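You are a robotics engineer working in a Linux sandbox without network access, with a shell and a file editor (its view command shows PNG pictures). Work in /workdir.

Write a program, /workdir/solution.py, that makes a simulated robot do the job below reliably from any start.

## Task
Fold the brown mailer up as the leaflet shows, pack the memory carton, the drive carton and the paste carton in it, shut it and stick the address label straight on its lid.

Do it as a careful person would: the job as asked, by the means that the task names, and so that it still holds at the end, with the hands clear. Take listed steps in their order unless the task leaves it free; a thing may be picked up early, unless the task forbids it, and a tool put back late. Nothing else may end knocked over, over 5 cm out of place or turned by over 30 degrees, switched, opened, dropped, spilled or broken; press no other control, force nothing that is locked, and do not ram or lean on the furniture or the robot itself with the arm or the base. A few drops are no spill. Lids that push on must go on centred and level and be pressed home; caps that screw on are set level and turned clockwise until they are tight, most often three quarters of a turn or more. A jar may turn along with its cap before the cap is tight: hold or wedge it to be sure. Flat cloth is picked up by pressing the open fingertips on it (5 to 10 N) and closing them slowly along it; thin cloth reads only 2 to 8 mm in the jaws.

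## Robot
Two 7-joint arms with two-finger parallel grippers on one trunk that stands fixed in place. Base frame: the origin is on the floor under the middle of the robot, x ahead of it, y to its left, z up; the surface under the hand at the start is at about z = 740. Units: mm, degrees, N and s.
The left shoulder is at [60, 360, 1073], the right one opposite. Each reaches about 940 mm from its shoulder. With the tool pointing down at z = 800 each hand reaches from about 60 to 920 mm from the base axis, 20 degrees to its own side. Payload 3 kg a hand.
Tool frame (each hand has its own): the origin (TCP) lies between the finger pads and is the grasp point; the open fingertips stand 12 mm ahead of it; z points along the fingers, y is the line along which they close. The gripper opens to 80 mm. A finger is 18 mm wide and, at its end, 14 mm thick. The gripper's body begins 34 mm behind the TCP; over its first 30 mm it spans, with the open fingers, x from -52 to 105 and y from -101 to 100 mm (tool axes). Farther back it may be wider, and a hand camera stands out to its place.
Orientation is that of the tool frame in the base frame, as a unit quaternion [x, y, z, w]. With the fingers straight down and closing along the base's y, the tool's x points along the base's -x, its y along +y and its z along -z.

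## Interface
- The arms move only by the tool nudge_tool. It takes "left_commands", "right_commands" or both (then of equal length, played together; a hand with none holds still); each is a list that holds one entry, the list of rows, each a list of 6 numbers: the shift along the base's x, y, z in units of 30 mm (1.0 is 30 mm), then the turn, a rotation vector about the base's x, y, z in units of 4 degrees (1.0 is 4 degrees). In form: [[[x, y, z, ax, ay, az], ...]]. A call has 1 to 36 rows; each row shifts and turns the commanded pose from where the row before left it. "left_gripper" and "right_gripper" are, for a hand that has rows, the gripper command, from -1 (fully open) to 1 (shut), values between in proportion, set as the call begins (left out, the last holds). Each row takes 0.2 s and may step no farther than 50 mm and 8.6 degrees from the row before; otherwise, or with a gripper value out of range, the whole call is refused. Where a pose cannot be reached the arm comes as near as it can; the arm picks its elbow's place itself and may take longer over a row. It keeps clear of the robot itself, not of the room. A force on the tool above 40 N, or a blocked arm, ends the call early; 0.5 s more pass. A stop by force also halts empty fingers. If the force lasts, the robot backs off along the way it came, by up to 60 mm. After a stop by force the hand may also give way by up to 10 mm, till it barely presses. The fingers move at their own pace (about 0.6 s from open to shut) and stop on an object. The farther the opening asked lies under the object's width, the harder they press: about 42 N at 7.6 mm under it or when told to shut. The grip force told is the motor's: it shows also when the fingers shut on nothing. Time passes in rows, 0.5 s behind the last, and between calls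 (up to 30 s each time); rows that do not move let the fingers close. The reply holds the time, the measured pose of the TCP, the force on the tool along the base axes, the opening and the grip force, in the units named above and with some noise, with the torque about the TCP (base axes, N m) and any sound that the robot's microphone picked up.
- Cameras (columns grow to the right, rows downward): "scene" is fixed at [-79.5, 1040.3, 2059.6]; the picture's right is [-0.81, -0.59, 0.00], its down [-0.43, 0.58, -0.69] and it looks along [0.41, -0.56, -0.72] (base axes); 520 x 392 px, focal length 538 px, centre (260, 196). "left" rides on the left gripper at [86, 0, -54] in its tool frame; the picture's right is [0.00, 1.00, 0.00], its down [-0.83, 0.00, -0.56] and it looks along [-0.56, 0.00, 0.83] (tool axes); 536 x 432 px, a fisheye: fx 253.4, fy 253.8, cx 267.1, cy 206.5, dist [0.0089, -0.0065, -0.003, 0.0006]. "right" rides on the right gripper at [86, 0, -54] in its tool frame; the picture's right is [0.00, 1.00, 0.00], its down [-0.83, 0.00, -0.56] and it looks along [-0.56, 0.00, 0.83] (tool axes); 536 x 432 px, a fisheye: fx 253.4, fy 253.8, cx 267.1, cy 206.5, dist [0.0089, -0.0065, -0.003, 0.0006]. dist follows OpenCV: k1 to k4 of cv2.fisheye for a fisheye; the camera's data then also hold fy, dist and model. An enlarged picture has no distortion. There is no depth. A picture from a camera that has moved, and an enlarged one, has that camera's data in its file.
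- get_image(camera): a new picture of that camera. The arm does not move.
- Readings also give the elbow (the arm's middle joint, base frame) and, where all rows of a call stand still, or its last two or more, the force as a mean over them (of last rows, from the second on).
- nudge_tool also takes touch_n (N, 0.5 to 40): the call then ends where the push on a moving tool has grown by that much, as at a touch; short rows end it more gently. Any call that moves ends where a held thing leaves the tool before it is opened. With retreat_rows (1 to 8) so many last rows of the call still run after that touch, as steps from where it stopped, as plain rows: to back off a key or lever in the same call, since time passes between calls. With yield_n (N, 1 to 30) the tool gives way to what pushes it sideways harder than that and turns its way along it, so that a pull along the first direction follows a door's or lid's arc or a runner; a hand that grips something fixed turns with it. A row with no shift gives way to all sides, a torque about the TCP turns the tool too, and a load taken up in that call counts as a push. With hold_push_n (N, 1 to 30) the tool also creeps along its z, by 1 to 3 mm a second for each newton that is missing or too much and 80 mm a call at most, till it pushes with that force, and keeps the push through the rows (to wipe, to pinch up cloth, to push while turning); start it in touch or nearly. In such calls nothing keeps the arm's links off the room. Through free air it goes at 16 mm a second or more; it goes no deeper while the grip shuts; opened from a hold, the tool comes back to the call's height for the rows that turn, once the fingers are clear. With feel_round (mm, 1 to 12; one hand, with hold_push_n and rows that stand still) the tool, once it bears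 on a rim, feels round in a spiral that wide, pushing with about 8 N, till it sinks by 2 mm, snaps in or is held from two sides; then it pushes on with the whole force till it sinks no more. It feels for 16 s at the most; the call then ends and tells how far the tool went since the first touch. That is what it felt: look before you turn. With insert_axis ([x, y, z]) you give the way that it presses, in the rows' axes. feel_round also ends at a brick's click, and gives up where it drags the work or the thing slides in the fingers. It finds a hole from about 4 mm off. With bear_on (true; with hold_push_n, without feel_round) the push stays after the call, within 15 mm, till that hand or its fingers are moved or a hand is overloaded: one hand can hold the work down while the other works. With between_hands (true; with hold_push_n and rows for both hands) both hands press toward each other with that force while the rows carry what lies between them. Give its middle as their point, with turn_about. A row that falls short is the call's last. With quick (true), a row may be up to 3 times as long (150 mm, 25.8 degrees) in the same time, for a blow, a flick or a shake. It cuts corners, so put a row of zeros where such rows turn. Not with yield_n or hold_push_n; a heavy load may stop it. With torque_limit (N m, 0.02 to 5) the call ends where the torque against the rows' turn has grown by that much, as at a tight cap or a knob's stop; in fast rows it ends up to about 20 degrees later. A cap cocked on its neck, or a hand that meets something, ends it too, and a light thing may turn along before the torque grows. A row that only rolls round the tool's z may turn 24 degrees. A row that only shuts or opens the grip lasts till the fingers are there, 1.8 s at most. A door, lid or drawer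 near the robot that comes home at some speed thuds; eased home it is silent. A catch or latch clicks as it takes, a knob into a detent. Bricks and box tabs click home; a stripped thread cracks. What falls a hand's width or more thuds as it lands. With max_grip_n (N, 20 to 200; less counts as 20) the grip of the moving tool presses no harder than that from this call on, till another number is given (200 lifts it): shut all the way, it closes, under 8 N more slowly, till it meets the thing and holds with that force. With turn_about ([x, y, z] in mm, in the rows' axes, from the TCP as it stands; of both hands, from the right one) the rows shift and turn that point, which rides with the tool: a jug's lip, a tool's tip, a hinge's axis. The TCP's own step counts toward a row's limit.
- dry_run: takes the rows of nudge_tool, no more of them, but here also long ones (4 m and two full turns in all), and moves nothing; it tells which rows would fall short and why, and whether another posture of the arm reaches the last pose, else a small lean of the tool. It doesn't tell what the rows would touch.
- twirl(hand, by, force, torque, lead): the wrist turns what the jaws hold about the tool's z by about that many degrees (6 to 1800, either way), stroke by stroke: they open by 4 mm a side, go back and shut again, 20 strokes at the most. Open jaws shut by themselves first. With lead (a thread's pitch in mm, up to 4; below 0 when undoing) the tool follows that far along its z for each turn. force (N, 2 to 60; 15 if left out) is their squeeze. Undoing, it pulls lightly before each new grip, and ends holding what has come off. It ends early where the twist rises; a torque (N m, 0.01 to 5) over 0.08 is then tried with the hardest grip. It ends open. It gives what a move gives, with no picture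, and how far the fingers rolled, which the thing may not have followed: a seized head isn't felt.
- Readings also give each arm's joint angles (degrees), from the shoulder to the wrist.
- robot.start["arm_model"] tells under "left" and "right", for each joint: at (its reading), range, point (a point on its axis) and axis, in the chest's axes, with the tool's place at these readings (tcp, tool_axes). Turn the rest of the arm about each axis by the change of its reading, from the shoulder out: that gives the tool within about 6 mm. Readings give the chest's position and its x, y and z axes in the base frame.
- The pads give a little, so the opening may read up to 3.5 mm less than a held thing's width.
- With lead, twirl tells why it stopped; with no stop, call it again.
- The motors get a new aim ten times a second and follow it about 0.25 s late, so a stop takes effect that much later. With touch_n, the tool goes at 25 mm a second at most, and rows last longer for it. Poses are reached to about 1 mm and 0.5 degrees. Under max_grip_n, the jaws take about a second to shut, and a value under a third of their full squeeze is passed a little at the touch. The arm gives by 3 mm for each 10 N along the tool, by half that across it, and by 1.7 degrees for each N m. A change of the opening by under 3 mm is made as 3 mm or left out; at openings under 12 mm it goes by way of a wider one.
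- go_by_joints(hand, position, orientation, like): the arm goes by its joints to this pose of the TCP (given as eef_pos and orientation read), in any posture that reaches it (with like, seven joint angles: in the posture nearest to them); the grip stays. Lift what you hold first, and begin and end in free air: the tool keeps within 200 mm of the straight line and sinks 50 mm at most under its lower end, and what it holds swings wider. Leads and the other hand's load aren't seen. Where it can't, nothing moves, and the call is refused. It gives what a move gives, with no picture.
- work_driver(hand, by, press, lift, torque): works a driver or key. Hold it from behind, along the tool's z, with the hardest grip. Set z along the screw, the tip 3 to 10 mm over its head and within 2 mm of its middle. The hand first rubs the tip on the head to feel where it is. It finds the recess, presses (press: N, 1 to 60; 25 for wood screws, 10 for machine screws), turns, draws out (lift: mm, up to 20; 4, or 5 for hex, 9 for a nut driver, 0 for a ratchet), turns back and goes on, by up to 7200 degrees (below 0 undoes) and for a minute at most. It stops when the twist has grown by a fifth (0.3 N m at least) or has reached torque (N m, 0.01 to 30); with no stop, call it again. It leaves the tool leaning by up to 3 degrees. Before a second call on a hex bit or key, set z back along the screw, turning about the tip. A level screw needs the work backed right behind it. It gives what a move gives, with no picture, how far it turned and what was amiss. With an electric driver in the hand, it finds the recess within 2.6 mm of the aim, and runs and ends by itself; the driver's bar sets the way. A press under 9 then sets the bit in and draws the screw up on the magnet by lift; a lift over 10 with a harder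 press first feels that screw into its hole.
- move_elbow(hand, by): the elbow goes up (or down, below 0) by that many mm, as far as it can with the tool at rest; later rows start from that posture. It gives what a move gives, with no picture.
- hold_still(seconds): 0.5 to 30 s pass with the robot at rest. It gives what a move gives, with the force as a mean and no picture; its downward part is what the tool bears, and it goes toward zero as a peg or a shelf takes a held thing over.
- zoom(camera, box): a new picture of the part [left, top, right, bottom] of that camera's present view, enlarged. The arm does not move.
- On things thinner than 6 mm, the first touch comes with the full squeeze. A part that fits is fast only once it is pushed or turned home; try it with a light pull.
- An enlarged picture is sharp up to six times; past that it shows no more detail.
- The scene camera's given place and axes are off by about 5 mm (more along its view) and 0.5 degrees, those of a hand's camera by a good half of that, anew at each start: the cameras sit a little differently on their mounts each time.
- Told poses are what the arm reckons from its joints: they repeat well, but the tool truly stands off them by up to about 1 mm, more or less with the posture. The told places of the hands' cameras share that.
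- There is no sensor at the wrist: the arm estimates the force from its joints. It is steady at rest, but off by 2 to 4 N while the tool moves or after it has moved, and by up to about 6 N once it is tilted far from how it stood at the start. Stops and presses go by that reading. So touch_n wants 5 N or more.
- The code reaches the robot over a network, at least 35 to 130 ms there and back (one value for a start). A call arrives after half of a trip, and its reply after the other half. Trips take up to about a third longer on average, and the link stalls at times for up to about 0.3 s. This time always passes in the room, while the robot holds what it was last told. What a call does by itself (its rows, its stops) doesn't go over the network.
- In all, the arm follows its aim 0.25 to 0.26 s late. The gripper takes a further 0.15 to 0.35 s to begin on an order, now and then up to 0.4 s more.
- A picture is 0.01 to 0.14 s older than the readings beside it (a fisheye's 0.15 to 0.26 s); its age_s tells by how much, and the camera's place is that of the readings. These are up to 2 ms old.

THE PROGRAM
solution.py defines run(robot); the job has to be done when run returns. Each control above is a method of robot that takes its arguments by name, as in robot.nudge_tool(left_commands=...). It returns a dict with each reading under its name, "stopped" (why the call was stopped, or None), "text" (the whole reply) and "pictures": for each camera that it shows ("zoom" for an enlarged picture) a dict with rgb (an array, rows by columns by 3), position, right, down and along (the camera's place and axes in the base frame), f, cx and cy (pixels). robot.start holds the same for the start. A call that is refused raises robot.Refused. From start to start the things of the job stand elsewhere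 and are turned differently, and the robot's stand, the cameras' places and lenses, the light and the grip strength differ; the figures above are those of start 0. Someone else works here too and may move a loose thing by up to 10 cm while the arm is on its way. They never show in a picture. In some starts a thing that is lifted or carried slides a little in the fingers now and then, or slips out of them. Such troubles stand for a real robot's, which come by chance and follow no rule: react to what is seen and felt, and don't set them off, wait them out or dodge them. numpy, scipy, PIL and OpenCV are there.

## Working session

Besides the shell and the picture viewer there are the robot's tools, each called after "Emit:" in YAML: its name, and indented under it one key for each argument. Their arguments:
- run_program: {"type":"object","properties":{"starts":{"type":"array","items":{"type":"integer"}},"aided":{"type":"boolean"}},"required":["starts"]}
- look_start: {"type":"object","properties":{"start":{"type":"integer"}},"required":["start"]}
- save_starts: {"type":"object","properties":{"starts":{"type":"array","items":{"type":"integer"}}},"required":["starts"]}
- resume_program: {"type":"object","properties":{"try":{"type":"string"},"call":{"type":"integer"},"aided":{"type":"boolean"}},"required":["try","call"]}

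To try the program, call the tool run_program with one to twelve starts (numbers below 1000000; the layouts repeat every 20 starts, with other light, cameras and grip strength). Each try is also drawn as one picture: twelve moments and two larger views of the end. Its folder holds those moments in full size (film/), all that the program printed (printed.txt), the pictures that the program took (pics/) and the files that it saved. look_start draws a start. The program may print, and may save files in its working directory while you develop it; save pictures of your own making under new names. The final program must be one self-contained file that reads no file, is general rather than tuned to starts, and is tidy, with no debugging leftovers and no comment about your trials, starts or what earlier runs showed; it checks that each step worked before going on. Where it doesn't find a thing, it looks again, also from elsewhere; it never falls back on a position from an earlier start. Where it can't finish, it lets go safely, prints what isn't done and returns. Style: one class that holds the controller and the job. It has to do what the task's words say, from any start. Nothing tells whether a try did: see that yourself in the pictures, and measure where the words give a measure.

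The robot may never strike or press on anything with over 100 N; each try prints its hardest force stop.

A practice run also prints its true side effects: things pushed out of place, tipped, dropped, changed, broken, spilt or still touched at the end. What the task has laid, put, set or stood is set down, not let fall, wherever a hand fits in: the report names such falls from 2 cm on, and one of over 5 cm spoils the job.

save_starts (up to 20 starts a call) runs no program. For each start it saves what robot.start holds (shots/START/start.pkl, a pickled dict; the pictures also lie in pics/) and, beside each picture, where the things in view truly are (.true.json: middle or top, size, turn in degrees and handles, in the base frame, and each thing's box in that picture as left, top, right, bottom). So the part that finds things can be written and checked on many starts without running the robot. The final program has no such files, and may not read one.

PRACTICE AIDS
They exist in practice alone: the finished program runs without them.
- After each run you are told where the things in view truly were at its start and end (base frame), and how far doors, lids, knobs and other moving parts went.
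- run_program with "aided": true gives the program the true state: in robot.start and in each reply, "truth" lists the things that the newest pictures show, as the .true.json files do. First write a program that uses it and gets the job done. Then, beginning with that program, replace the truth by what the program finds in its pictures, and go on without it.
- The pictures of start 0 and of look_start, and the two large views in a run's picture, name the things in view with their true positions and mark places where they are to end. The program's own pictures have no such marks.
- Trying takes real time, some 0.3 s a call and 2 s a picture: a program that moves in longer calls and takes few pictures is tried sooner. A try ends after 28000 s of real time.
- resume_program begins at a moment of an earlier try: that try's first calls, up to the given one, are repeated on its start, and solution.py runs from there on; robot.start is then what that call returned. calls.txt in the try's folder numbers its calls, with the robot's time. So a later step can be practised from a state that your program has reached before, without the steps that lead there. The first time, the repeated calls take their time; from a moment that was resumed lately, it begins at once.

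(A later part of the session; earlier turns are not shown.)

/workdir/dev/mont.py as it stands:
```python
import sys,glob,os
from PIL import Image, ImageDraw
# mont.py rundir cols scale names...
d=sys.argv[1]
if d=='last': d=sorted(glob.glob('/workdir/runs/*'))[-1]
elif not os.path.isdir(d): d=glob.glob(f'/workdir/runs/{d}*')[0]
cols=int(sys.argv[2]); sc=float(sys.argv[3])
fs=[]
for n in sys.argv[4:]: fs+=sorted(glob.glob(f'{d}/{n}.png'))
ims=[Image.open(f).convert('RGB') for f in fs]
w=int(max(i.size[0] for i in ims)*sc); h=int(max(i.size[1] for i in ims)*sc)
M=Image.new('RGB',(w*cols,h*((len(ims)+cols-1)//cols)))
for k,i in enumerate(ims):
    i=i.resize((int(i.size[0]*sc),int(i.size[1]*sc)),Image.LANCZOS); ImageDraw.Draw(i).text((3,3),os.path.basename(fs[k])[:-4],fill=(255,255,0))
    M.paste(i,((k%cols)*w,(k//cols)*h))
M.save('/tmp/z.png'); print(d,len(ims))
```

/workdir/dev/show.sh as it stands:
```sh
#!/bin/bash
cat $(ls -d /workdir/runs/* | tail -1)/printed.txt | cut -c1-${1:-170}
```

Emit:
run_program:
  starts: [14]
  aided: true

```text
start 14: the program ran to its end; ended at 47 s after 23 calls; force stops 0; side effects: parcel is still touched; picture: runs/012_start14/film.png
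truly, at the start (base frame, mm): brown mailer middle [451.0, 35.0, 741.0], turned -82.0 degrees; memory carton middle [798.0, -246.0, 748.0], turned 85.0 degrees; brown mailer inside top [455.0, 36.0, 743.0], turned -82.0 degrees; drive carton middle [484.0, -247.0, 748.0], turned 158.0 degrees; paste carton middle [646.0, -228.0, 748.0], turned -40.0 degrees; address label middle [600.0, 312.0, 815.0], turned -72.0 degrees; brown mailer right inner wall middle [481.0, -169.0, 741.0], turned to 0.0 degrees (shut 90.0, open 0.0); brown mailer left lid wing middle [613.0, 172.0, 741.0], turned to 0.0 degrees (shut 90.0, open 0.0); brown mailer left back ear middle [522.0, 167.0, 741.0], turned to 0.0 degrees (shut 90.0, open 0.0); label feeder middle [639.0, 325.0, 777.0], turned -72.0 degrees; brown mailer right wall top middle [475.0, -133.0, 741.0], turned to 0.0 degrees (shut 90.0, open 0.0); brown mailer lid middle [629.0, 61.0, 741.0], turned to -0.0 degrees (shut 90.0, open 0.0); brown mailer back wall middle [541.0, 48.0, 741.0], turned to -0.0 degrees (shut 90.0, open 0.0); brown mailer tuck flap middle [713.0, 73.0, 741.0], turned to -0.0 degrees (shut 90.0, open 0.0); brown mailer right outer wall middle [470.0, -96.0, 741.0], turned to -0.0 degrees (shut 90.0, open 0.0); brown mailer left outer wall middle [432.0, 166.0, 741.0], turned to -0.0 degrees (shut 90.0, open 0.0)
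truly, at the end (base frame, mm): brown mailer middle [452.0, 37.0, 741.0], turned -82.0 degrees; memory carton middle [798.0, -246.0, 748.0], turned 85.0 degrees; brown mailer inside top [456.0, 37.0, 743.0], turned -82.0 degrees; drive carton middle [484.0, -247.0, 748.0], turned 158.0 degrees; paste carton middle [646.0, -228.0, 748.0], turned -40.0 degrees; address label middle [600.0, 312.0, 815.0], turned -72.0 degrees; brown mailer left inner wall middle [423.0, 241.0, 743.0], turned to -1.6 degrees (shut 90.0, open 0.0); brown mailer right outer wall middle [471.0, -95.0, 742.0], turned to 0.0 degrees (shut 90.0, open 0.0); brown mailer left wall top middle [428.0, 205.0, 742.0], turned to 3.2 degrees (shut 90.0, open 0.0); brown mailer front wall middle [363.0, 24.0, 742.0], turned to 0.0 degrees (shut 90.0, open 0.0); brown mailer back wall middle [542.0, 49.0, 741.0], turned to 0.0 degrees (shut 90.0, open 0.0); brown mailer right back ear middle [558.0, -70.0, 742.0], turned to 0.0 degrees (shut 90.0, open 0.0); brown mailer right front ear middle [381.0, -95.0, 742.0], turned to 0.0 degrees (shut 90.0, open 0.0); brown mailer left outer wall middle [433.0, 168.0, 741.0], turned to 0.0 degrees (shut 90.0, open 0.0); brown mailer right wall top middle [476.0, -132.0, 742.0], turned to -0.0 degrees (shut 90.0, open 0.0); brown mailer left front ear middle [347.0, 143.0, 742.0], turned to 0.0 degrees (shut 90.0, open 0.0)
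truly, parts that move: brown mailer right inner wall turns from 90 (shut) to 0 (open) degrees: 0 at the start, 0 to 0 on the way, -0 at the end; brown mailer left lid wing turns from 90 (shut) to 0 (open) degrees: 0 at the start, 0 to 0 on the way, 0 at the end; brown mailer left back ear turns from 90 (shut) to 0 (open) degrees: 0 at the start, 0 to 0 on the way, -0 at the end; brown mailer right wall top turns from 90 (shut) to 0 (open) degrees: 0 at the start, 0 to 0 on the way, -0 at the end; brown mailer lid turns from 90 (shut) to 0 (open) degrees: -0 at the start, -0 to -0 on the way, -0 at the end; brown mailer back wall turns from 90 (shut) to 0 (open) degrees: -0 at the start, -0 to -0 on the way, 0 at the end; brown mailer tuck flap turns from 90 (shut) to 0 (open) degrees: -0 at the start, -0 to -0 on the way, -0 at the end; brown mailer right outer wall turns from 90 (shut) to 0 (open) degrees: -0 at the start, -0 to -0 on the way, 0 at the end
5 207.3  97.2] F[ 0.9  1.2 -1. ] w0.0 r [  1.1 -49.8  16.7] F[-4.9 -7.6 24.1] w70.0  
       BW=0 FW=0 LFE=0 LIW=-2 LOW=0 LWT=3 RBE=0 RFE=0 ROW=0 RWT=-0 | M [452.0, 36.0, 741.0] -82.0 t0
[10] a50 t=16.8 l [ -0.6 190.2 108.9] F[ 1.8  0.9 -0.1] w0.0 r [  1.1 -49.7  16.7] F[-4.7 -7.2 24.3] w70.0  
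       BW=0 FW=0 LFE=0 LIW=-2 LOW=0 LWT=3 RBE=0 RFE=0 ROW=0 RWT=-0 | M [452.0, 36.0, 741.0] -82.0 t0
[11] a60 t=18.5 l [ -0.6 171.7 116.1] F[-0.5  2.   0.4] w0.0 r [  1.2 -49.7  16.7] F[-4.5 -6.9 23.9] w70.0  
       BW=0 FW=0 LFE=0 LIW=-2 LOW=0 LWT=3 RBE=0 RFE=0 ROW=0 RWT=-0 | M [452.0, 36.0, 741.0] -82.0 t0
[12] a75 t=20.4 l [ -0.4 140.3 125. ] F[-1.5  0.3 -0.9] w0.0 r [  1.2 -49.7  16.7] F[-4.  -6.6 23.5] w70.0  
       BW=0 FW=0 LFE=0 LIW=-2 LOW=0 LWT=3 RBE=0 RFE=0 ROW=0 RWT=-0 | M [452.0, 36.0, 741.0] -82.0 t0
[14] back t=22.6 l [ -0.5 223.3  79. ] F[-1.7 -0.6 -0.2] w0.0 r [  1.2 -49.6  16.7] F[-3.9 -6.5 23.4] w70.0  
       BW=0 FW=0 LFE=0 LIW=-2 LOW=0 LWT=3 RBE=0 RFE=0 ROW=0 RWT=-0 | M [452.0, 36.0, 741.0] -82.0 t0
[16] a90 t=25.1 l [ -0.1 106.5 129.5] F[1.4 2.  0.2] w0.0 r [  1.5 -49.6  17. ] F[-3.7 -6.7 23.7] w70.0  
       BW=0 FW=0 LFE=0 LOW=0 LWT=3 RBE=0 RFE=0 RIW=-0 ROW=0 RWT=-0 | M [452.0, 36.0, 741.0] -82.0 t0
[17] back t=27.2 l [ -0.3 223.   79.7] F[-0.   1.2  0. ] w0.0 r [  1.5 -49.5  17. ] F[-4.8 -7.  25.4] w70.0  
       BW=0 FW=0 LFE=0 LIW=-2 LOW=0 LWT=3 RBE=0 RFE=0 ROW=0 RWT=-0 | M [452.0, 36.0, 741.0] -82.0 t0
[18] a105 t=29.8 l [ -0.6  73.3 124.7] F[-0.7  1.8  0.6] w0.0 r [  1.6 -49.4  17. ] F[-3.9 -5.5 23.9] w70.0  
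       BW=0 FW=0 LFE=0 LOW=0 LWT=3 RBE=0 RFE=0 RIW=-0 ROW=0 RWT=-0 | M [452.0, 36.0, 741.0] -82.0 t0
[19] back t=32.3 l [ -0.4 222.8  79.5] F[-2.4 -0.3  1.2] w0.0 r [  1.6 -49.4  17.1] F[-2.9 -4.9 23. ] w70.0  
       BW=0 FW=0 LFE=0 LIW=-2 LOW=0 LWT=3 RBE=0 RFE=0 ROW=0 RWT=-0 | M [452.0, 36.0, 741.0] -82.0 t0
[20] a120 t=35.3 l [ -0.5  42.8 111.4] F[-0.6 -0.3  0.1] w0.0 r [  1.7 -49.3  17. ] F[-3.8 -3.9 24.2] w70.0  
       BW=0 FW=0 LBE=-0 LFE=0 LOW=0 RBE=0 RFE=0 RIW=-0 ROW=0 RWT=-0 | M [452.0, 36.0, 741.0] -82.0 t0
[21] back t=38.2 l [ -0.6 223.2  79.1] F[-0.7  3.1  2.4] w0.0 r [  1.8 -49.2  17.1] F[-3.7 -4.9 24.5] w70.0  
       BW=0 FW=0 LFE=0 LIW=-2 LOW=0 LWT=3 RBE=0 RFE=0 ROW=0 RWT=-0 | M [452.0, 36.0, 741.0] -82.0 t0
[21] 8s t=46.8 l [ -0.7 223.   79.3] F[-0.6  3.2  2.3] w0.0 r [  1.9 -49.1  17.1] F[-2.9 -4.  23.3] w70.0  
       BW=0 FW=0 LFE=0 LIW=-2 LOW=0 LWT=3 RBE=0 RFE=0 ROW=0 RWT=-0 | M [452.0, 37.0, 741.0] -82.0 t0
```

```bash
cd /workdir; dev/show.sh 130 | head -16; python3 dev/mont.py last 3 1 'a?'
```

```text
[3] bear t=6.3 l [ -0.6 255.6  12.7] F[0.9 1.2 1.9] w0.0 r [  0.8 -50.   16.7] F[-5.6 -8.2 24.5] w70.0  
       BW=0 FW=0 LIW=-0 LOW=0 LWT=0 RBE=0 RFE=0 RIW=-0 ROW=0 RWT=-0 | M [452.0, 36.0, 741.0] -82.0 t0
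[4] p t=7.7 l [ -1.  248.8  12.2] F[-0.5  8.9 -0.1] w0.0 r [  0.8 -50.   16.7] F[-5.7 -8.3 24.9] w70.0  
       BW=0 FW=0 LFE=0 LIW=-0 LOW=0 LWT=-0 RBE=0 RFE=0 ROW=0 RWT=-0 | M [452.0, 36.0, 741.0] -82.0 t0
[5] a6 t=8.8 l [ -0.9 247.6  27.8] F[0.3 8.7 0. ] w0.0 r [  0.8 -50.   16.7] F[-5.3 -8.4 24.5] w70.0  
       BW=0 FW=0 LIW=5 LOW=1 LWT=5 RBE=0 RFE=0 RIW=-0 ROW=0 RWT=-0 | M [452.0, 36.0, 741.0] -82.0 t0
[6] a12 t=10.1 l [ -1.1 243.2  41.4] F[-1.4  6.8  0.8] w0.0 r [  1.  -49.9  16.7] F[-5.2 -8.3 24.2] w70.0  
       BW=0 FW=0 LFE=0 LIW=11 LOW=1 LWT=12 RBE=0 RFE=0 ROW=0 RWT=-0 | M [452.0, 36.0, 741.0] -82.0 t0
[7] a20 t=11.5 l [ -0.7 235.9  60.1] F[-0.2  4.3  1.2] w0.0 r [  1.  -49.9  16.7] F[-4.9 -7.6 23.6] w70.0  
       BW=0 FW=0 LFE=0 LIW=15 LOW=5 LWT=16 RBE=0 RFE=0 ROW=0 RWT=-0 | M [452.0, 36.0, 741.0] -82.0 t0
[8] a30 t=13.2 l [ -0.8 222.4  80.3] F[ 1.5  1.3 -0.4] w0.0 r [  1.  -49.9  16.7] F[-5.8 -8.2 25.4] w70.0  
       BW=0 FW=0 LFE=0 LIW=-2 LOW=0 LWT=3 RBE=0 RFE=0 ROW=0 RWT=-0 | M [452.0, 36.0, 741.0] -82.0 t0
[9] a40 t=15.0 l [ -0.5 207.3  97.2] F[ 0.9  1.2 -1. ] w0.0 r [  1.1 -49.8  16.7] F[-4.9 -7.6 24.1] w70.0  
       BW=0 FW=0 LFE=0 LIW=-2 LOW=0 LWT=3 RBE=0 RFE=0 ROW=0 RWT=-0 | M [452.0, 36.0, 741.0] -82.0 t0
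[10] a50 t=16.8 l [ -0.6 190.2 108.9] F[ 1.8  0.9 -0.1] w0.0 r [  1.1 -49.7  16.7] F[-4.7 -7.2 24.3] w70.0  
       BW=0 FW=0 LFE=0 LIW=-2 LOW=0 LWT=3 RBE=0 RFE=0 ROW=0 RWT=-0 | M [452.0, 36.0, 741.0] -82.0 t0
/workdir/runs/012_start14 3
```

View /tmp/z.png

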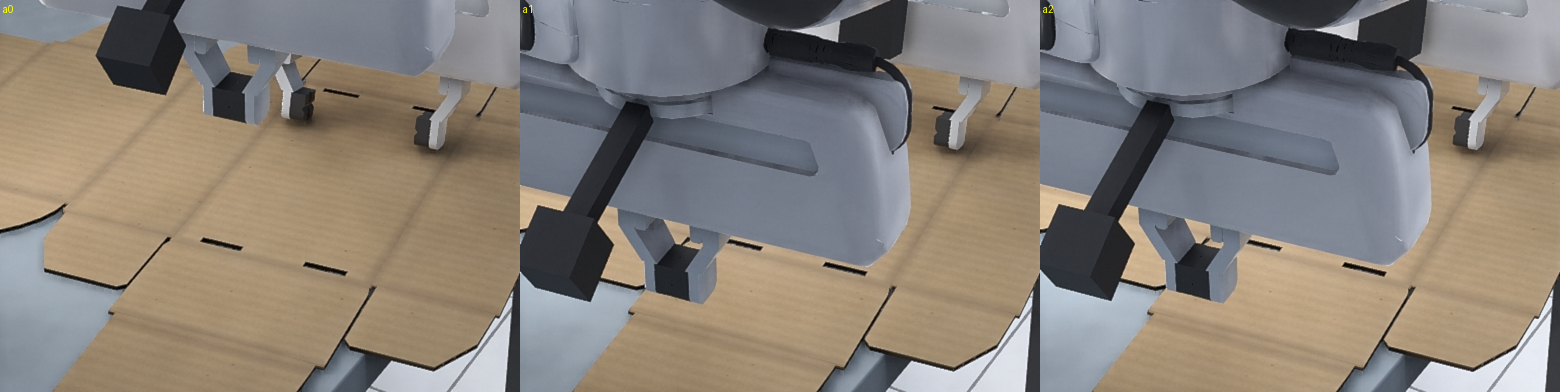

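```bash
cd /workdir && ls -la . dev runs | head -80 && cat dev/lib.py && cat dev/mk.sh dev/show.sh dev/mont.py
```

```text
.:
total 36
drwxr-xr-x  7 agent agent 4096 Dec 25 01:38 .
drwxr-xr-x 22 root  root  4096 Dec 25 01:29 ..
drwxr-xr-x  2 agent agent 4096 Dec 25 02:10 dev
drwxr-xr-x  2 agent agent 4096 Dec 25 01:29 pics
drwxr-xr-x 13 agent agent 4096 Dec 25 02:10 runs
drwxr-xr-x 22 agent agent 4096 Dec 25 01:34 shots
-rw-r--r--  1 agent agent 6202 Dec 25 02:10 solution.py
drwxr-xr-x  3 agent agent 4096 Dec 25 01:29 start0

dev:
total 1288
drwxr-xr-x 2 agent agent    4096 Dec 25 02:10 .
drwxr-xr-x 7 agent agent    4096 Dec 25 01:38 ..
-rw-r--r-- 1 agent agent 1262573 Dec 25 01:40 blank_ortho.png
-rw-r--r-- 1 agent agent    1166 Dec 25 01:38 e1.py
-rw-r--r-- 1 agent agent     602 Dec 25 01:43 e2.py
-rw-r--r-- 1 agent agent    1620 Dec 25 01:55 e3.py
-rw-r--r-- 1 agent agent    1473 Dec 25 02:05 e4.py
-rw-r--r-- 1 agent agent    1134 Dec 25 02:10 e5.py
-rw-r--r-- 1 agent agent    5068 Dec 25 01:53 lib.py
-rwxr-xr-x 1 agent agent      60 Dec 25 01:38 mk.sh
-rw-r--r-- 1 agent agent     769 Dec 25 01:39 mont.py
-rwxr-xr-x 1 agent agent      83 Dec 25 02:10 show.sh
-rw-r--r-- 1 agent agent     765 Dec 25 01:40 vis.py

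runs:
total 52
drwxr-xr-x 13 agent agent 4096 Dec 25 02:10 .
drwxr-xr-x  7 agent agent 4096 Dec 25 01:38 ..
drwxr-xr-x  4 agent agent 4096 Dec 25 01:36 002_start14
drwxr-xr-x  4 agent agent 4096 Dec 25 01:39 003_start5
drwxr-xr-x  4 agent agent 4096 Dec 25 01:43 004_start14
drwxr-xr-x  4 agent agent 4096 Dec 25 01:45 005_start14
drwxr-xr-x  4 agent agent 4096 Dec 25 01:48 006_start5
drwxr-xr-x  4 agent agent 4096 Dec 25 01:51 007_start5
drwxr-xr-x  4 agent agent 4096 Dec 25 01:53 008_start5
drwxr-xr-x  4 agent agent 4096 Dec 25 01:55 009_start5
drwxr-xr-x  4 agent agent 4096 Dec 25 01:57 010_start5
drwxr-xr-x  4 agent agent 4096 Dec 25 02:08 011_start11
drwxr-xr-x  4 agent agent 4096 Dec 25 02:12 012_start14
import numpy as np, json, pickle
from PIL import Image
from scipy.spatial.transform import Rotation as Rot, Slerp
np.set_printoptions(precision=1, suppress=True, linewidth=200)
L,Rr='left','right'
def V(*a): return np.array(a,float)
def unit(v): v=np.asarray(v,float); return v/np.linalg.norm(v)
def rot(axis,deg): return Rot.from_rotvec(unit(axis)*np.radians(deg)).as_matrix()
X,Y,Z=np.eye(3)
DOWN=np.array([[-1,0,0],[0,1,0],[0,0,-1.]])
def frame(z,x):
    z=unit(z); x=unit(np.asarray(x,float)-z*np.dot(x,z)); return np.column_stack([x,np.cross(z,x),z])
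class Dev:
    def __init__(s,robot):
        s.robot=robot; s.r=robot.start; s.T={}; s.n=0
        s.upd(robot.start)
        s.cmd={h:s.pose(h) for h in (L,Rr)}
    def upd(s,r):
        if 'left_eef_pos' in r: s.r=r
        t=r.get('truth')
        if t:
            for x in (t['things'] if isinstance(t,dict) else t): s.T[x['name'].replace('brown mailer ','')]=x
            s.last=[x['name'].replace('brown mailer ','') for x in (t['things'] if isinstance(t,dict) else t)]
        return r
    def pose(s,h): return np.array(s.r[h+'_eef_pos'],float), Rot.from_quat(s.r[h+'_orientation']).as_matrix()
    def F(s,h): return np.array(s.r[h+'_contact_force'])
    def ang(s):
        ab=lambda n:''.join(w[0] for w in n.split()).upper()
        m=s.T['brown mailer']
        return ' '.join(f"{ab(n)}={s.T[n]['now']:.0f}" for n in sorted(s.last) if 'now' in s.T[n])+f" | M {m['centre']} {m['yaw']} t{m['tilt']}"
    def log(s,tag=''):
        print(f"[{s.robot._n if False else s.n}] {tag} t={s.r['time']}", *[f"{h[0]} {s.loc(h)} F{s.M.T@s.F(h)} w{s.r[h+'_grip_width']}" for h in (L,Rr)], (s.r['stopped'] or '')[:70], s.extra())
        if s.T: print('      ',s.ang())
    def path(s,left=None,right=None,step=25,turn=6,grip=None,tag='',**kw):
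        """lists of (p,R) waypoints, equal length for both hands"""
        W={h:w for h,w in ((L,left),(Rr,right)) if w is not None}
        n=len(next(iter(W.values())))
        rows={h:[] for h in W}; cur={h:s.cmd[h] for h in W}
        for i in range(n):
            d={h:(W[h][i][0]-cur[h][0],Rot.from_matrix(W[h][i][1]@cur[h][1].T).as_rotvec(degrees=True)) for h in W}
            k=max(1,*[int(np.ceil(max(np.linalg.norm(a)/step,np.linalg.norm(b)/turn)-1e-6)) for a,b in d.values()])
            for h in W:
                rows[h]+=[list(d[h][0]/k/30)+list(d[h][1]/k/4)]*k; cur[h]=W[h][i]
        N=len(next(iter(rows.values())))
        for i in range(0,N,36):
            a={h+'_commands':[rows[h][i:i+36]] for h in W}
            for h,g in (grip or {}).items(): a[h+'_gripper']=float(np.clip(1-g/40,-1,1))
            s.upd(s.robot.nudge_tool(**a,**kw)); s.n+=1
            if s.r['stopped']: break
        for h in W:
            err=np.linalg.norm(s.pose(h)[0]-cur[h][0]); short=s.extra()
            s.cmd[h]=s.pose(h) if s.r['stopped'] or short else cur[h]
            if not s.r['stopped'] and (short or err>12): print('  !!',h,'err',round(err,1),short)
        if tag: s.log(tag)
        return s.r
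    def go(s,left=None,right=None,**kw):
        return s.path([left] if left is not None else None,[right] if right is not None else None,**kw)
    def pic(s,cam,name=None,box=None):
        r=s.robot.zoom(camera=cam,box=[float(b) for b in box]) if box is not None else s.robot.get_image(camera=cam)
        s.n+=1; s.upd(r); p=next(iter(r['pictures'].values()))
        if name:
            Image.fromarray(np.asarray(p['rgb']).astype(np.uint8)).save(name+'.png'); pickle.dump(p,open(name+'.pkl','wb'))
        return p
    def scene_zoom(s,P,half,name):
        c=s.robot.start['pictures'].get('scene') or s.scene
        d=np.array(P)-c['position']; z=d@c['along']; u=c['cx']+c['f']*(d@c['right'])/z; v=c['cy']+c['f']*(d@c['down'])/z; w=c['f']*half/z
        return s.pic('scene',name,[max(0,u-w),max(0,v-w*.75),min(520,u+w),min(392,v+w*.75)])
    def mailer(s):
        m=s.T['brown mailer']; s.O=V(m['centre'][0],m['centre'][1],740); s.M=rot(Z,m['yaw']+90)
    def P(s,u,v,z): return s.O+s.M@V(u,v,z)
    def tool(s,xdir,tilt=0,zdir=None):
        """tool pointing down, camera side toward xdir (mailer frame); tilt leans the hand toward the camera side"""
        x=s.M@V(*xdir); x=unit(x); z=-Z*np.cos(np.radians(tilt))-x*np.sin(np.radians(tilt))
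        return frame(z,x)
    def shift(s,h,d,**kw):
        p,R=s.cmd[h]; return s.go(**{h:(p+np.asarray(d,float),R)},**kw)
    def loc(s,h): return s.M.T@(s.pose(h)[0]-s.O)
    def extra(s):
        keep=[l for l in s.r['text'].split('\n') if not any(l.startswith(k) for k in ('time','left_','right_','chest','left joints','right joints'))]
        return ' / '.join(k for k in keep if not k.startswith('stopped'))[:400]
    def bear(s,h,n=15):
        s.upd(s.robot.nudge_tool(**{h+'_commands':[[[0]*6]*5]},hold_push_n=n,bear_on=True)); s.n+=1; s.cmd[h]=s.pose(h); s.log('bear')
    def feel(s,h,d,force,step=1.5,far=20):
        d=unit(d); f0=s.F(h)
        for i in range(int(far/step)):
            s.shift(h,d*step)
            if -(s.F(h)-f0)@d>force: return True
        return False
#!/bin/bash
cd /workdir/dev; cat lib.py $1 > ../solution.py
#!/bin/bash
cat $(ls -d /workdir/runs/* | tail -1)/printed.txt | cut -c1-${1:-170}
import sys,glob,os
from PIL import Image, ImageDraw
# mont.py rundir cols scale names...
d=sys.argv[1]
if d=='last': d=sorted(glob.glob('/workdir/runs/*'))[-1]
elif not os.path.isdir(d): d=glob.glob(f'/workdir/runs/{d}*')[0]
cols=int(sys.argv[2]); sc=float(sys.argv[3])
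fs=[]
for n in sys.argv[4:]: fs+=sorted(glob.glob(f'{d}/{n}.png'))
ims=[Image.open(f).convert('RGB') for f in fs]
w=int(max(i.size[0] for i in ims)*sc); h=int(max(i.size[1] for i in ims)*sc)
M=Image.new('RGB',(w*cols,h*((len(ims)+cols-1)//cols)))
for k,i in enumerate(ims):
    i=i.resize((int(i.size[0]*sc),int(i.size[1]*sc)),Image.LANCZOS); ImageDraw.Draw(i).text((3,3),os.path.basename(fs[k])[:-4],fill=(255,255,0))
    M.paste(i,((k%cols)*w,(k//cols)*h))
M.save('/tmp/z.png'); print(d,len(ims))
```

View /workdir/dev/blank_ortho.png

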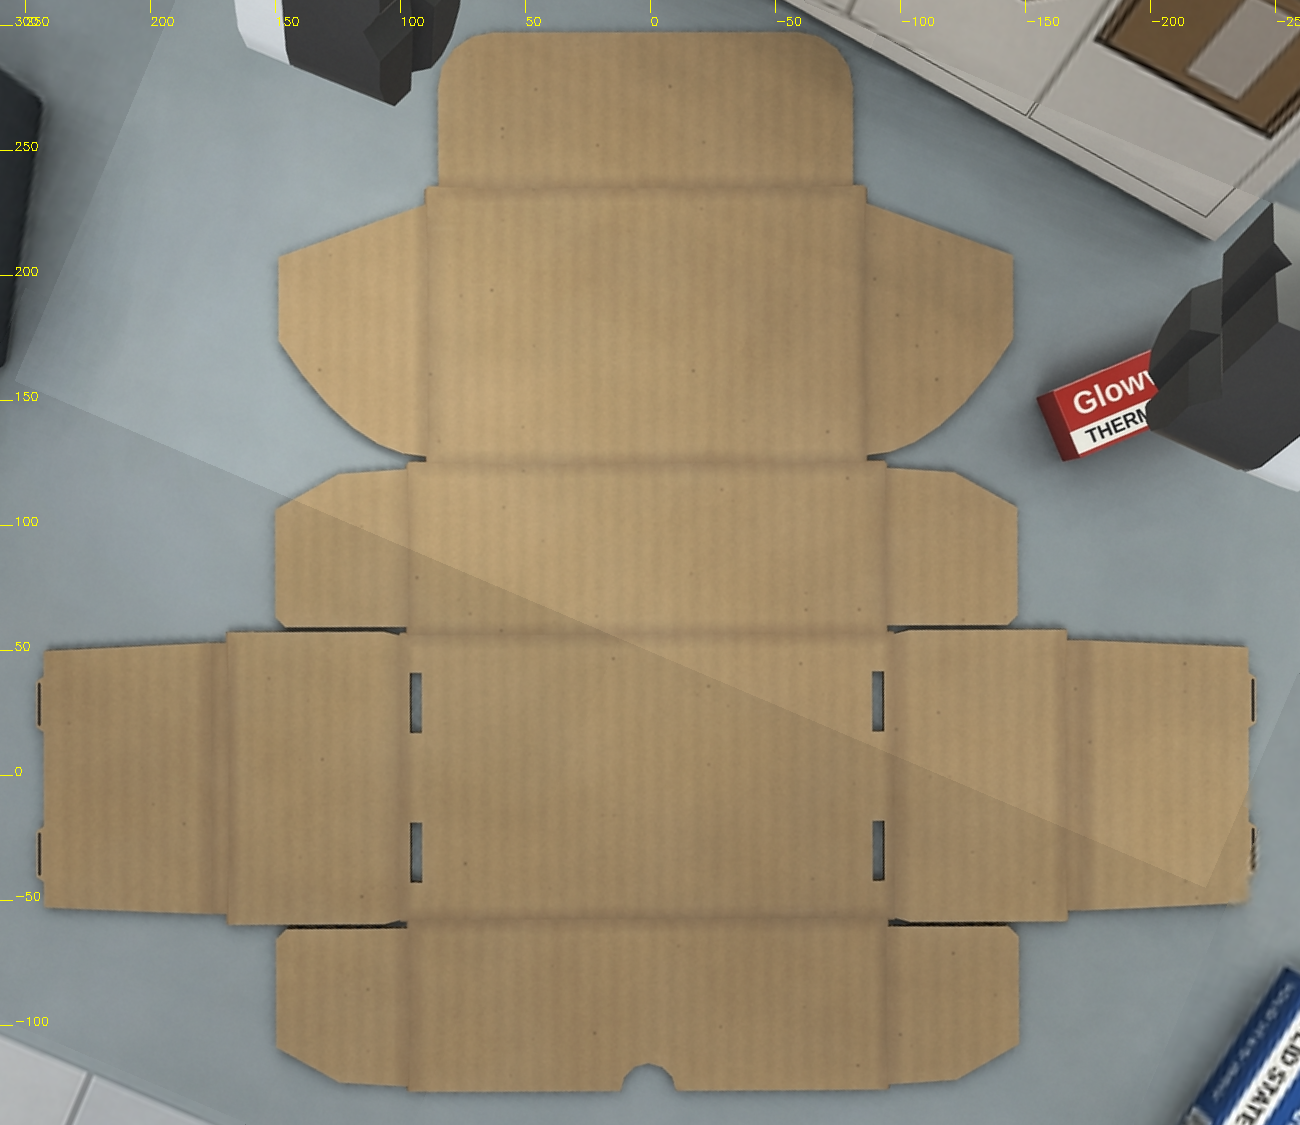

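View /workdir/start0/pics/000_scene.png

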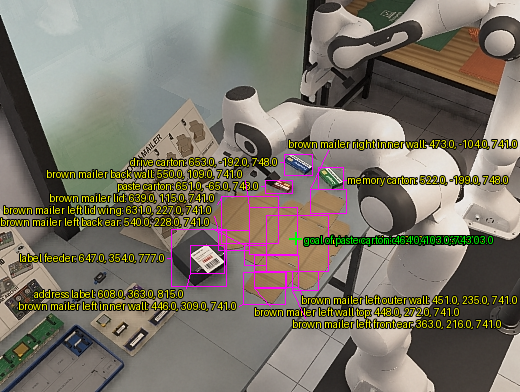

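```bash
cd /workdir && cat dev/e4.py dev/e5.py; python3 - <<'E'
import json,glob
for s in range(20):
    T={}
    for f in glob.glob(f'shots/{s}/pics/*.true.json'):
        d=json.load(open(f))
        for x in (d['things'] if isinstance(d,dict) else d): T[x['name']]=x
    if s==0:
        for k,v in T.items(): print(k,v)
    print(s,*[f"{k[:6]} {[round(c) for c in T[k].get('centre',T[k].get('top'))[:2]]} {T[k].get('yaw')}" for k in ('brown mailer','label feeder','memory carton','drive carton','paste carton') if k in T])
E
```

```text
def run(robot):
    d=Dev(robot); d.mailer(); v=35
    RH=d.tool((0,1,0)); RW=d.tool((-1,0,0))
    d.go(left=(d.P(0,192,100),RH),right=(d.P(-135,-100,100),RW),grip={L:80,Rr:0},step=45,turn=8)
    d.go(left=(d.P(0,192,17),RH),right=(d.P(-135,v,25),RW),step=30)
    d.bear(L,28)
    z=12.1
    def pt(a,r=69,press=0,drop=0):
        t=np.radians(a); return (d.P(-56.5-(r*np.cos(t)+9-press),v,z+r*np.sin(t)-drop),RW)
    d.go(right=pt(0,press=-5),step=8)
    d.go(right=pt(0,press=2),step=3,tag='p2')
    d.go(right=pt(0,press=4),step=3,tag='p4')
    d.path(right=[pt(a,press=4) for a in (3,6)],step=2,tag='a6')
    d.path(right=[pt(a,press=4) for a in (10,15,20)],step=3,tag='a20')
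    d.path(right=[pt(a,press=4) for a in (25,30,35,40,45)],step=4,tag='a45')
    d.path(right=[pt(a,press=4,drop=(a-45)*.5) for a in (50,55,60,65)],step=4,tag='a65')
    if d.T['front wall']['now']<20: return
    def push(a,r=55):
        t=np.radians(a); p=V(-56.5-r*np.cos(t)-1.5*np.sin(t)-9,v,1.5+r*np.sin(t)-1.5*np.cos(t)+12)
        if a<90: p=V(-56.5-69.5*np.cos(t)-10.5,v,max(13,69.5*np.sin(t)-4))
        return (d.P(*p),RW)
    d.path(right=[push(a) for a in (50,40,30)],step=8,tag='back30')
    for top in (90,105,120,135):
        d.path(right=[push(a) for a in range(45,top+1,15)],step=20,tag=f'a{top}')
        d.path(right=[push(a) for a in range(top-15,44,-15)],step=20,tag=f'back')
    d.upd(d.robot.hold_still(seconds=8)); d.log('8s')
    d.scene_zoom(d.P(-50,0,30),150,'a0')
def run(robot):
    d=Dev(robot); d.mailer()
    RW=d.tool((0,1,0)); RH=d.tool((0,-1,0),15)
    d.go(left=(d.P(0,256,100),RW),right=(d.P(0,-50,100),RH),grip={L:0,Rr:70},step=45,turn=8)
    d.go(left=(d.P(0,256,12.3),RW),right=(d.P(0,-50,19),RH),step=20)
    d.bear(Rr,25)
    z=12.3
    def pt(a,r,drop=0):
        t=np.radians(a); return (d.P(0,98+r*np.cos(t)+9,z+r*np.sin(t)-drop),RW)
    rr=lambda a: np.interp(a,[0,10,20,40,60,180],[139.5,138.5,136,131,129,129])
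    dr=lambda a: np.interp(a,[0,40,70,180],[0,0,12,15])
    arc=lambda A:[pt(a,rr(a),dr(a)) for a in A]
    d.path(left=arc([0]),step=3,tag='p')
    for A in ([2,4,6],[9,12],[16,20],[25,30],[35,40],[45,50],[55,60],[67,75]):
        d.path(left=arc(A),step=5,tag=f'a{A[-1]}')
    d.scene_zoom(d.P(0,130,60),130,'a0')
    d.path(left=arc([60,45,30]),step=20,tag='back')
    d.scene_zoom(d.P(0,130,60),130,'a1')
    for top in (90,105,120):
        d.path(left=arc(range(45,top+1,15)),step=20,tag=f'a{top}')
        d.path(left=arc(range(top-15,29,-15)),step=30,tag=f'back')
    d.upd(d.robot.hold_still(seconds=8)); d.log('8s')
    d.scene_zoom(d.P(0,130,60),130,'a2')
brown mailer {'name': 'brown mailer', 'centre': [460.0, 103.0, 741.0], 'size': [196.0, 113.0, 3.0], 'yaw': -86.0, 'tilt': 0, 'foot_top_z': [740.0, 743.0], 'box': [94, 15, 239, 114]}
memory carton {'name': 'memory carton', 'centre': [522.0, -199.0, 748.0], 'size': [85.0, 46.0, 16.0], 'yaw': -25.0, 'tilt': 0, 'foot_top_z': [740.0, 756.0], 'box': [27, 96, 61, 153]}
brown mailer inside {'name': 'brown mailer inside', 'top': [464.0, 103.0, 743.0], 'size': [152.0, 86.0], 'yaw': -86.0}
drive carton {'name': 'drive carton', 'centre': [653.0, -192.0, 748.0], 'size': [98.0, 40.0, 16.0], 'yaw': -8.0, 'tilt': 0, 'foot_top_z': [740.0, 756.0], 'box': [48, 156, 79, 204]}
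paste carton {'name': 'paste carton', 'centre': [651.0, -65.0, 748.0], 'size': [90.0, 28.0, 17.0], 'yaw': -176.0, 'tilt': 0, 'foot_top_z': [740.0, 757.0], 'box': [88, 154, 121, 201]}
address label {'name': 'address label', 'centre': [608.0, 363.0, 815.0], 'size': [60.0, 85.0, 0.0], 'yaw': -102.0, 'tilt': 0, 'foot_top_z': [814.0, 816.0], 'box': [315, 135, 375, 198]}
label feeder {'name': 'label feeder', 'centre': [647.0, 354.0, 777.0], 'size': [120.0, 118.0, 75.0], 'yaw': -102.0, 'tilt': 0, 'foot_top_z': [740.0, 815.0], 'box': [284, 135, 380, 227]}
brown mailer left back ear {'name': 'brown mailer left back ear', 'centre': [540.0, 228.0, 741.0], 'handles': [[535.0, 247.0, 741.0]], 'moves': 'turns', 'axis': [1.0, 0.07, 0.0], 'pivot': [544.0, 203.0, 741.0], 'now': 0.0, 'shut_open': [90.0, 0.0], 'box': [231, 89, 270, 130]}
brown mailer left lid wing {'name': 'brown mailer left lid wing', 'centre': [631.0, 227.0, 741.0], 'handles': [[640.0, 253.0, 741.0]], 'moves': 'turns', 'axis': [1.0, 0.07, 0.0], 'pivot': [631.0, 201.0, 741.0], 'now': 0.0, 'shut_open': [90.0, 0.0], 'box': [232, 133, 272, 187]}
brown mailer left outer wall {'name': 'brown mailer left outer wall', 'centre': [451.0, 235.0, 741.0], 'moves': 'turns', 'axis': [1.0, 0.07, 0.0], 'pivot': [453.0, 201.0, 741.0], 'now': -0.0, 'shut_open': [90.0, 0.0], 'box': [221, 11, 280, 90]}
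brown mailer left wall top {'name': 'brown mailer left wall top', 'centre': [448.0, 272.0, 741.0], 'moves': 'turns', 'axis': [1.0, 0.07, 0.0], 'pivot': [448.0, 269.0, 741.0], 'now': 0.0, 'shut_open': [90.0, 0.0], 'box': [275, 13, 284, 84]}
brown mailer left inner wall {'name': 'brown mailer left inner wall', 'centre': [446.0, 309.0, 741.0], 'handles': [[444.0, 334.0, 741.0]], 'moves': 'turns', 'axis': [1.0, 0.07, 0.0], 'pivot': [448.0, 275.0, 741.0], 'now': 0.0, 'shut_open': [90.0, 0.0], 'box': [280, 12, 336, 86]}
brown mailer back wall {'name': 'brown mailer back wall', 'centre': [550.0, 109.0, 741.0], 'moves': 'turns', 'axis': [0.07, -1.0, 0.0], 'pivot': [516.0, 106.0, 741.0], 'now': -0.0, 'shut_open': [90.0, 0.0], 'box': [119, 89, 239, 146]}
brown mailer right inner wall {'name': 'brown mailer right inner wall', 'centre': [473.0, -104.0, 741.0], 'handles': [[475.0, -129.0, 741.0]], 'moves': 'turns', 'axis': [-1.0, -0.07, 0.0], 'pivot': [471.0, -70.0, 741.0], 'now': 0.0, 'shut_open': [90.0, 0.0], 'box': [41, 52, 103, 128]}
brown mailer lid {'name': 'brown mailer lid', 'centre': [639.0, 115.0, 741.0], 'moves': 'turns', 'axis': [0.07, -1.0, 0.0], 'pivot': [584.0, 111.0, 741.0], 'now': -0.0, 'shut_open': [90.0, 0.0], 'box': [134, 132, 242, 197]}
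brown mailer left front ear {'name': 'brown mailer left front ear', 'centre': [363.0, 216.0, 741.0], 'handles': [[365.0, 236.0, 741.0]], 'moves': 'turns', 'axis': [1.0, 0.07, 0.0], 'pivot': [362.0, 191.0, 741.0], 'now': -0.0, 'shut_open': [90.0, 0.0], 'box': [215, -25, 262, 16]}
0 brown  [460, 103] -86.0 label  [647, 354] -102.0 memory [522, -199] -25.0 drive  [653, -192] -8.0 paste  [651, -65] -176.0
1 brown  [388, 141] -93.0 label  [686, 328] -105.0 memory [341, -175] 82.0 drive  [653, -170] 151.0 paste  [535, -92] 70.0
2 brown  [508, 29] -102.0 label  [703, 263] -120.0 memory [393, -290] 100.0 drive  [588, -252] -115.0 paste  [729, -265] 0.0
3 brown  [383, 79] -120.0 label  [521, 359] -118.0 memory [406, -164] 23.0 drive  [551, -176] 10.0 paste  [672, -208] 113.0
4 brown  [518, 129] -94.0 label  [727, 326] -97.0 memory [495, -195] 144.0 drive  [592, -245] -99.0 paste  [736, -165] -42.0
5 brown  [457, 1] -67.0 label  [541, 370] -75.0 memory [296, -202] -76.0 drive  [434, -274] 169.0 paste  [679, -125] -44.0
6 brown  [476, -10] -68.0 memory [768, -293] 95.0 drive  [445, -287] 15.0 paste  [672, -197] 24.0
7 brown  [535, 128] -87.0 memory [494, -183] -119.0 drive  [813, -50] -76.0 paste  [672, -113] -36.0
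8 brown  [343, -110] -91.0 label  [552, 264] -87.0 memory [429, -339] -124.0 drive  [545, -325] -30.0 paste  [668, -336] -167.0
9 brown  [430, 127] -62.0 label  [611, 398] -55.0 memory [373, -178] -18.0 drive  [498, -169] 161.0 paste  [661, -81] -126.0
10 brown  [411, 53] -72.0 label  [651, 345] -56.0 memory [357, -206] -11.0 drive  [680, -171] 90.0 paste  [574, -221] 108.0
11 brown  [428, 93] -80.0 memory [384, -212] 17.0 drive  [577, -258] 14.0 paste  [723, -181] 47.0
12 brown  [427, 105] -89.0 label  [692, 341] -95.0 memory [746, -101] 152.0 drive  [558, -110] 0.0 paste  [341, -124] -93.0
13 brown  [568, -68] 40.0 label  [707, 236] -122.0 memory [489, -288] 101.0 drive  [744, -249] 70.0 paste  [612, -288] 154.0
14 brown  [451, 35] -82.0 label  [639, 325] -72.0 memory [798, -246] 85.0 drive  [484, -247] 158.0 paste  [646, -228] -40.0
15 brown  [480, 71] -92.0 memory [440, -234] -49.0 drive  [635, -231] -8.0 paste  [648, -135] -16.0
16 brown  [463, 51] -79.0 label  [701, 369] -53.0 memory [415, -177] 100.0 drive  [813, -157] -129.0 paste  [641, -157] -15.0
17 brown  [495, -38] -78.0 label  [709, 204] -126.0 memory [369, -293] -94.0 drive  [476, -337] -151.0 paste  [663, -260] 66.0
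18 brown  [388, 242] -88.0 label  [668, 441] -110.0 memory [350, -108] 171.0 drive  [519, -49] -63.0 paste  [612, -5] -55.0
19 brown  [566, 58] -104.0 label  [795, 297] -72.0 memory [468, -249] 46.0 drive  [658, -222] -10.0 paste  [816, -218] 65.0
```

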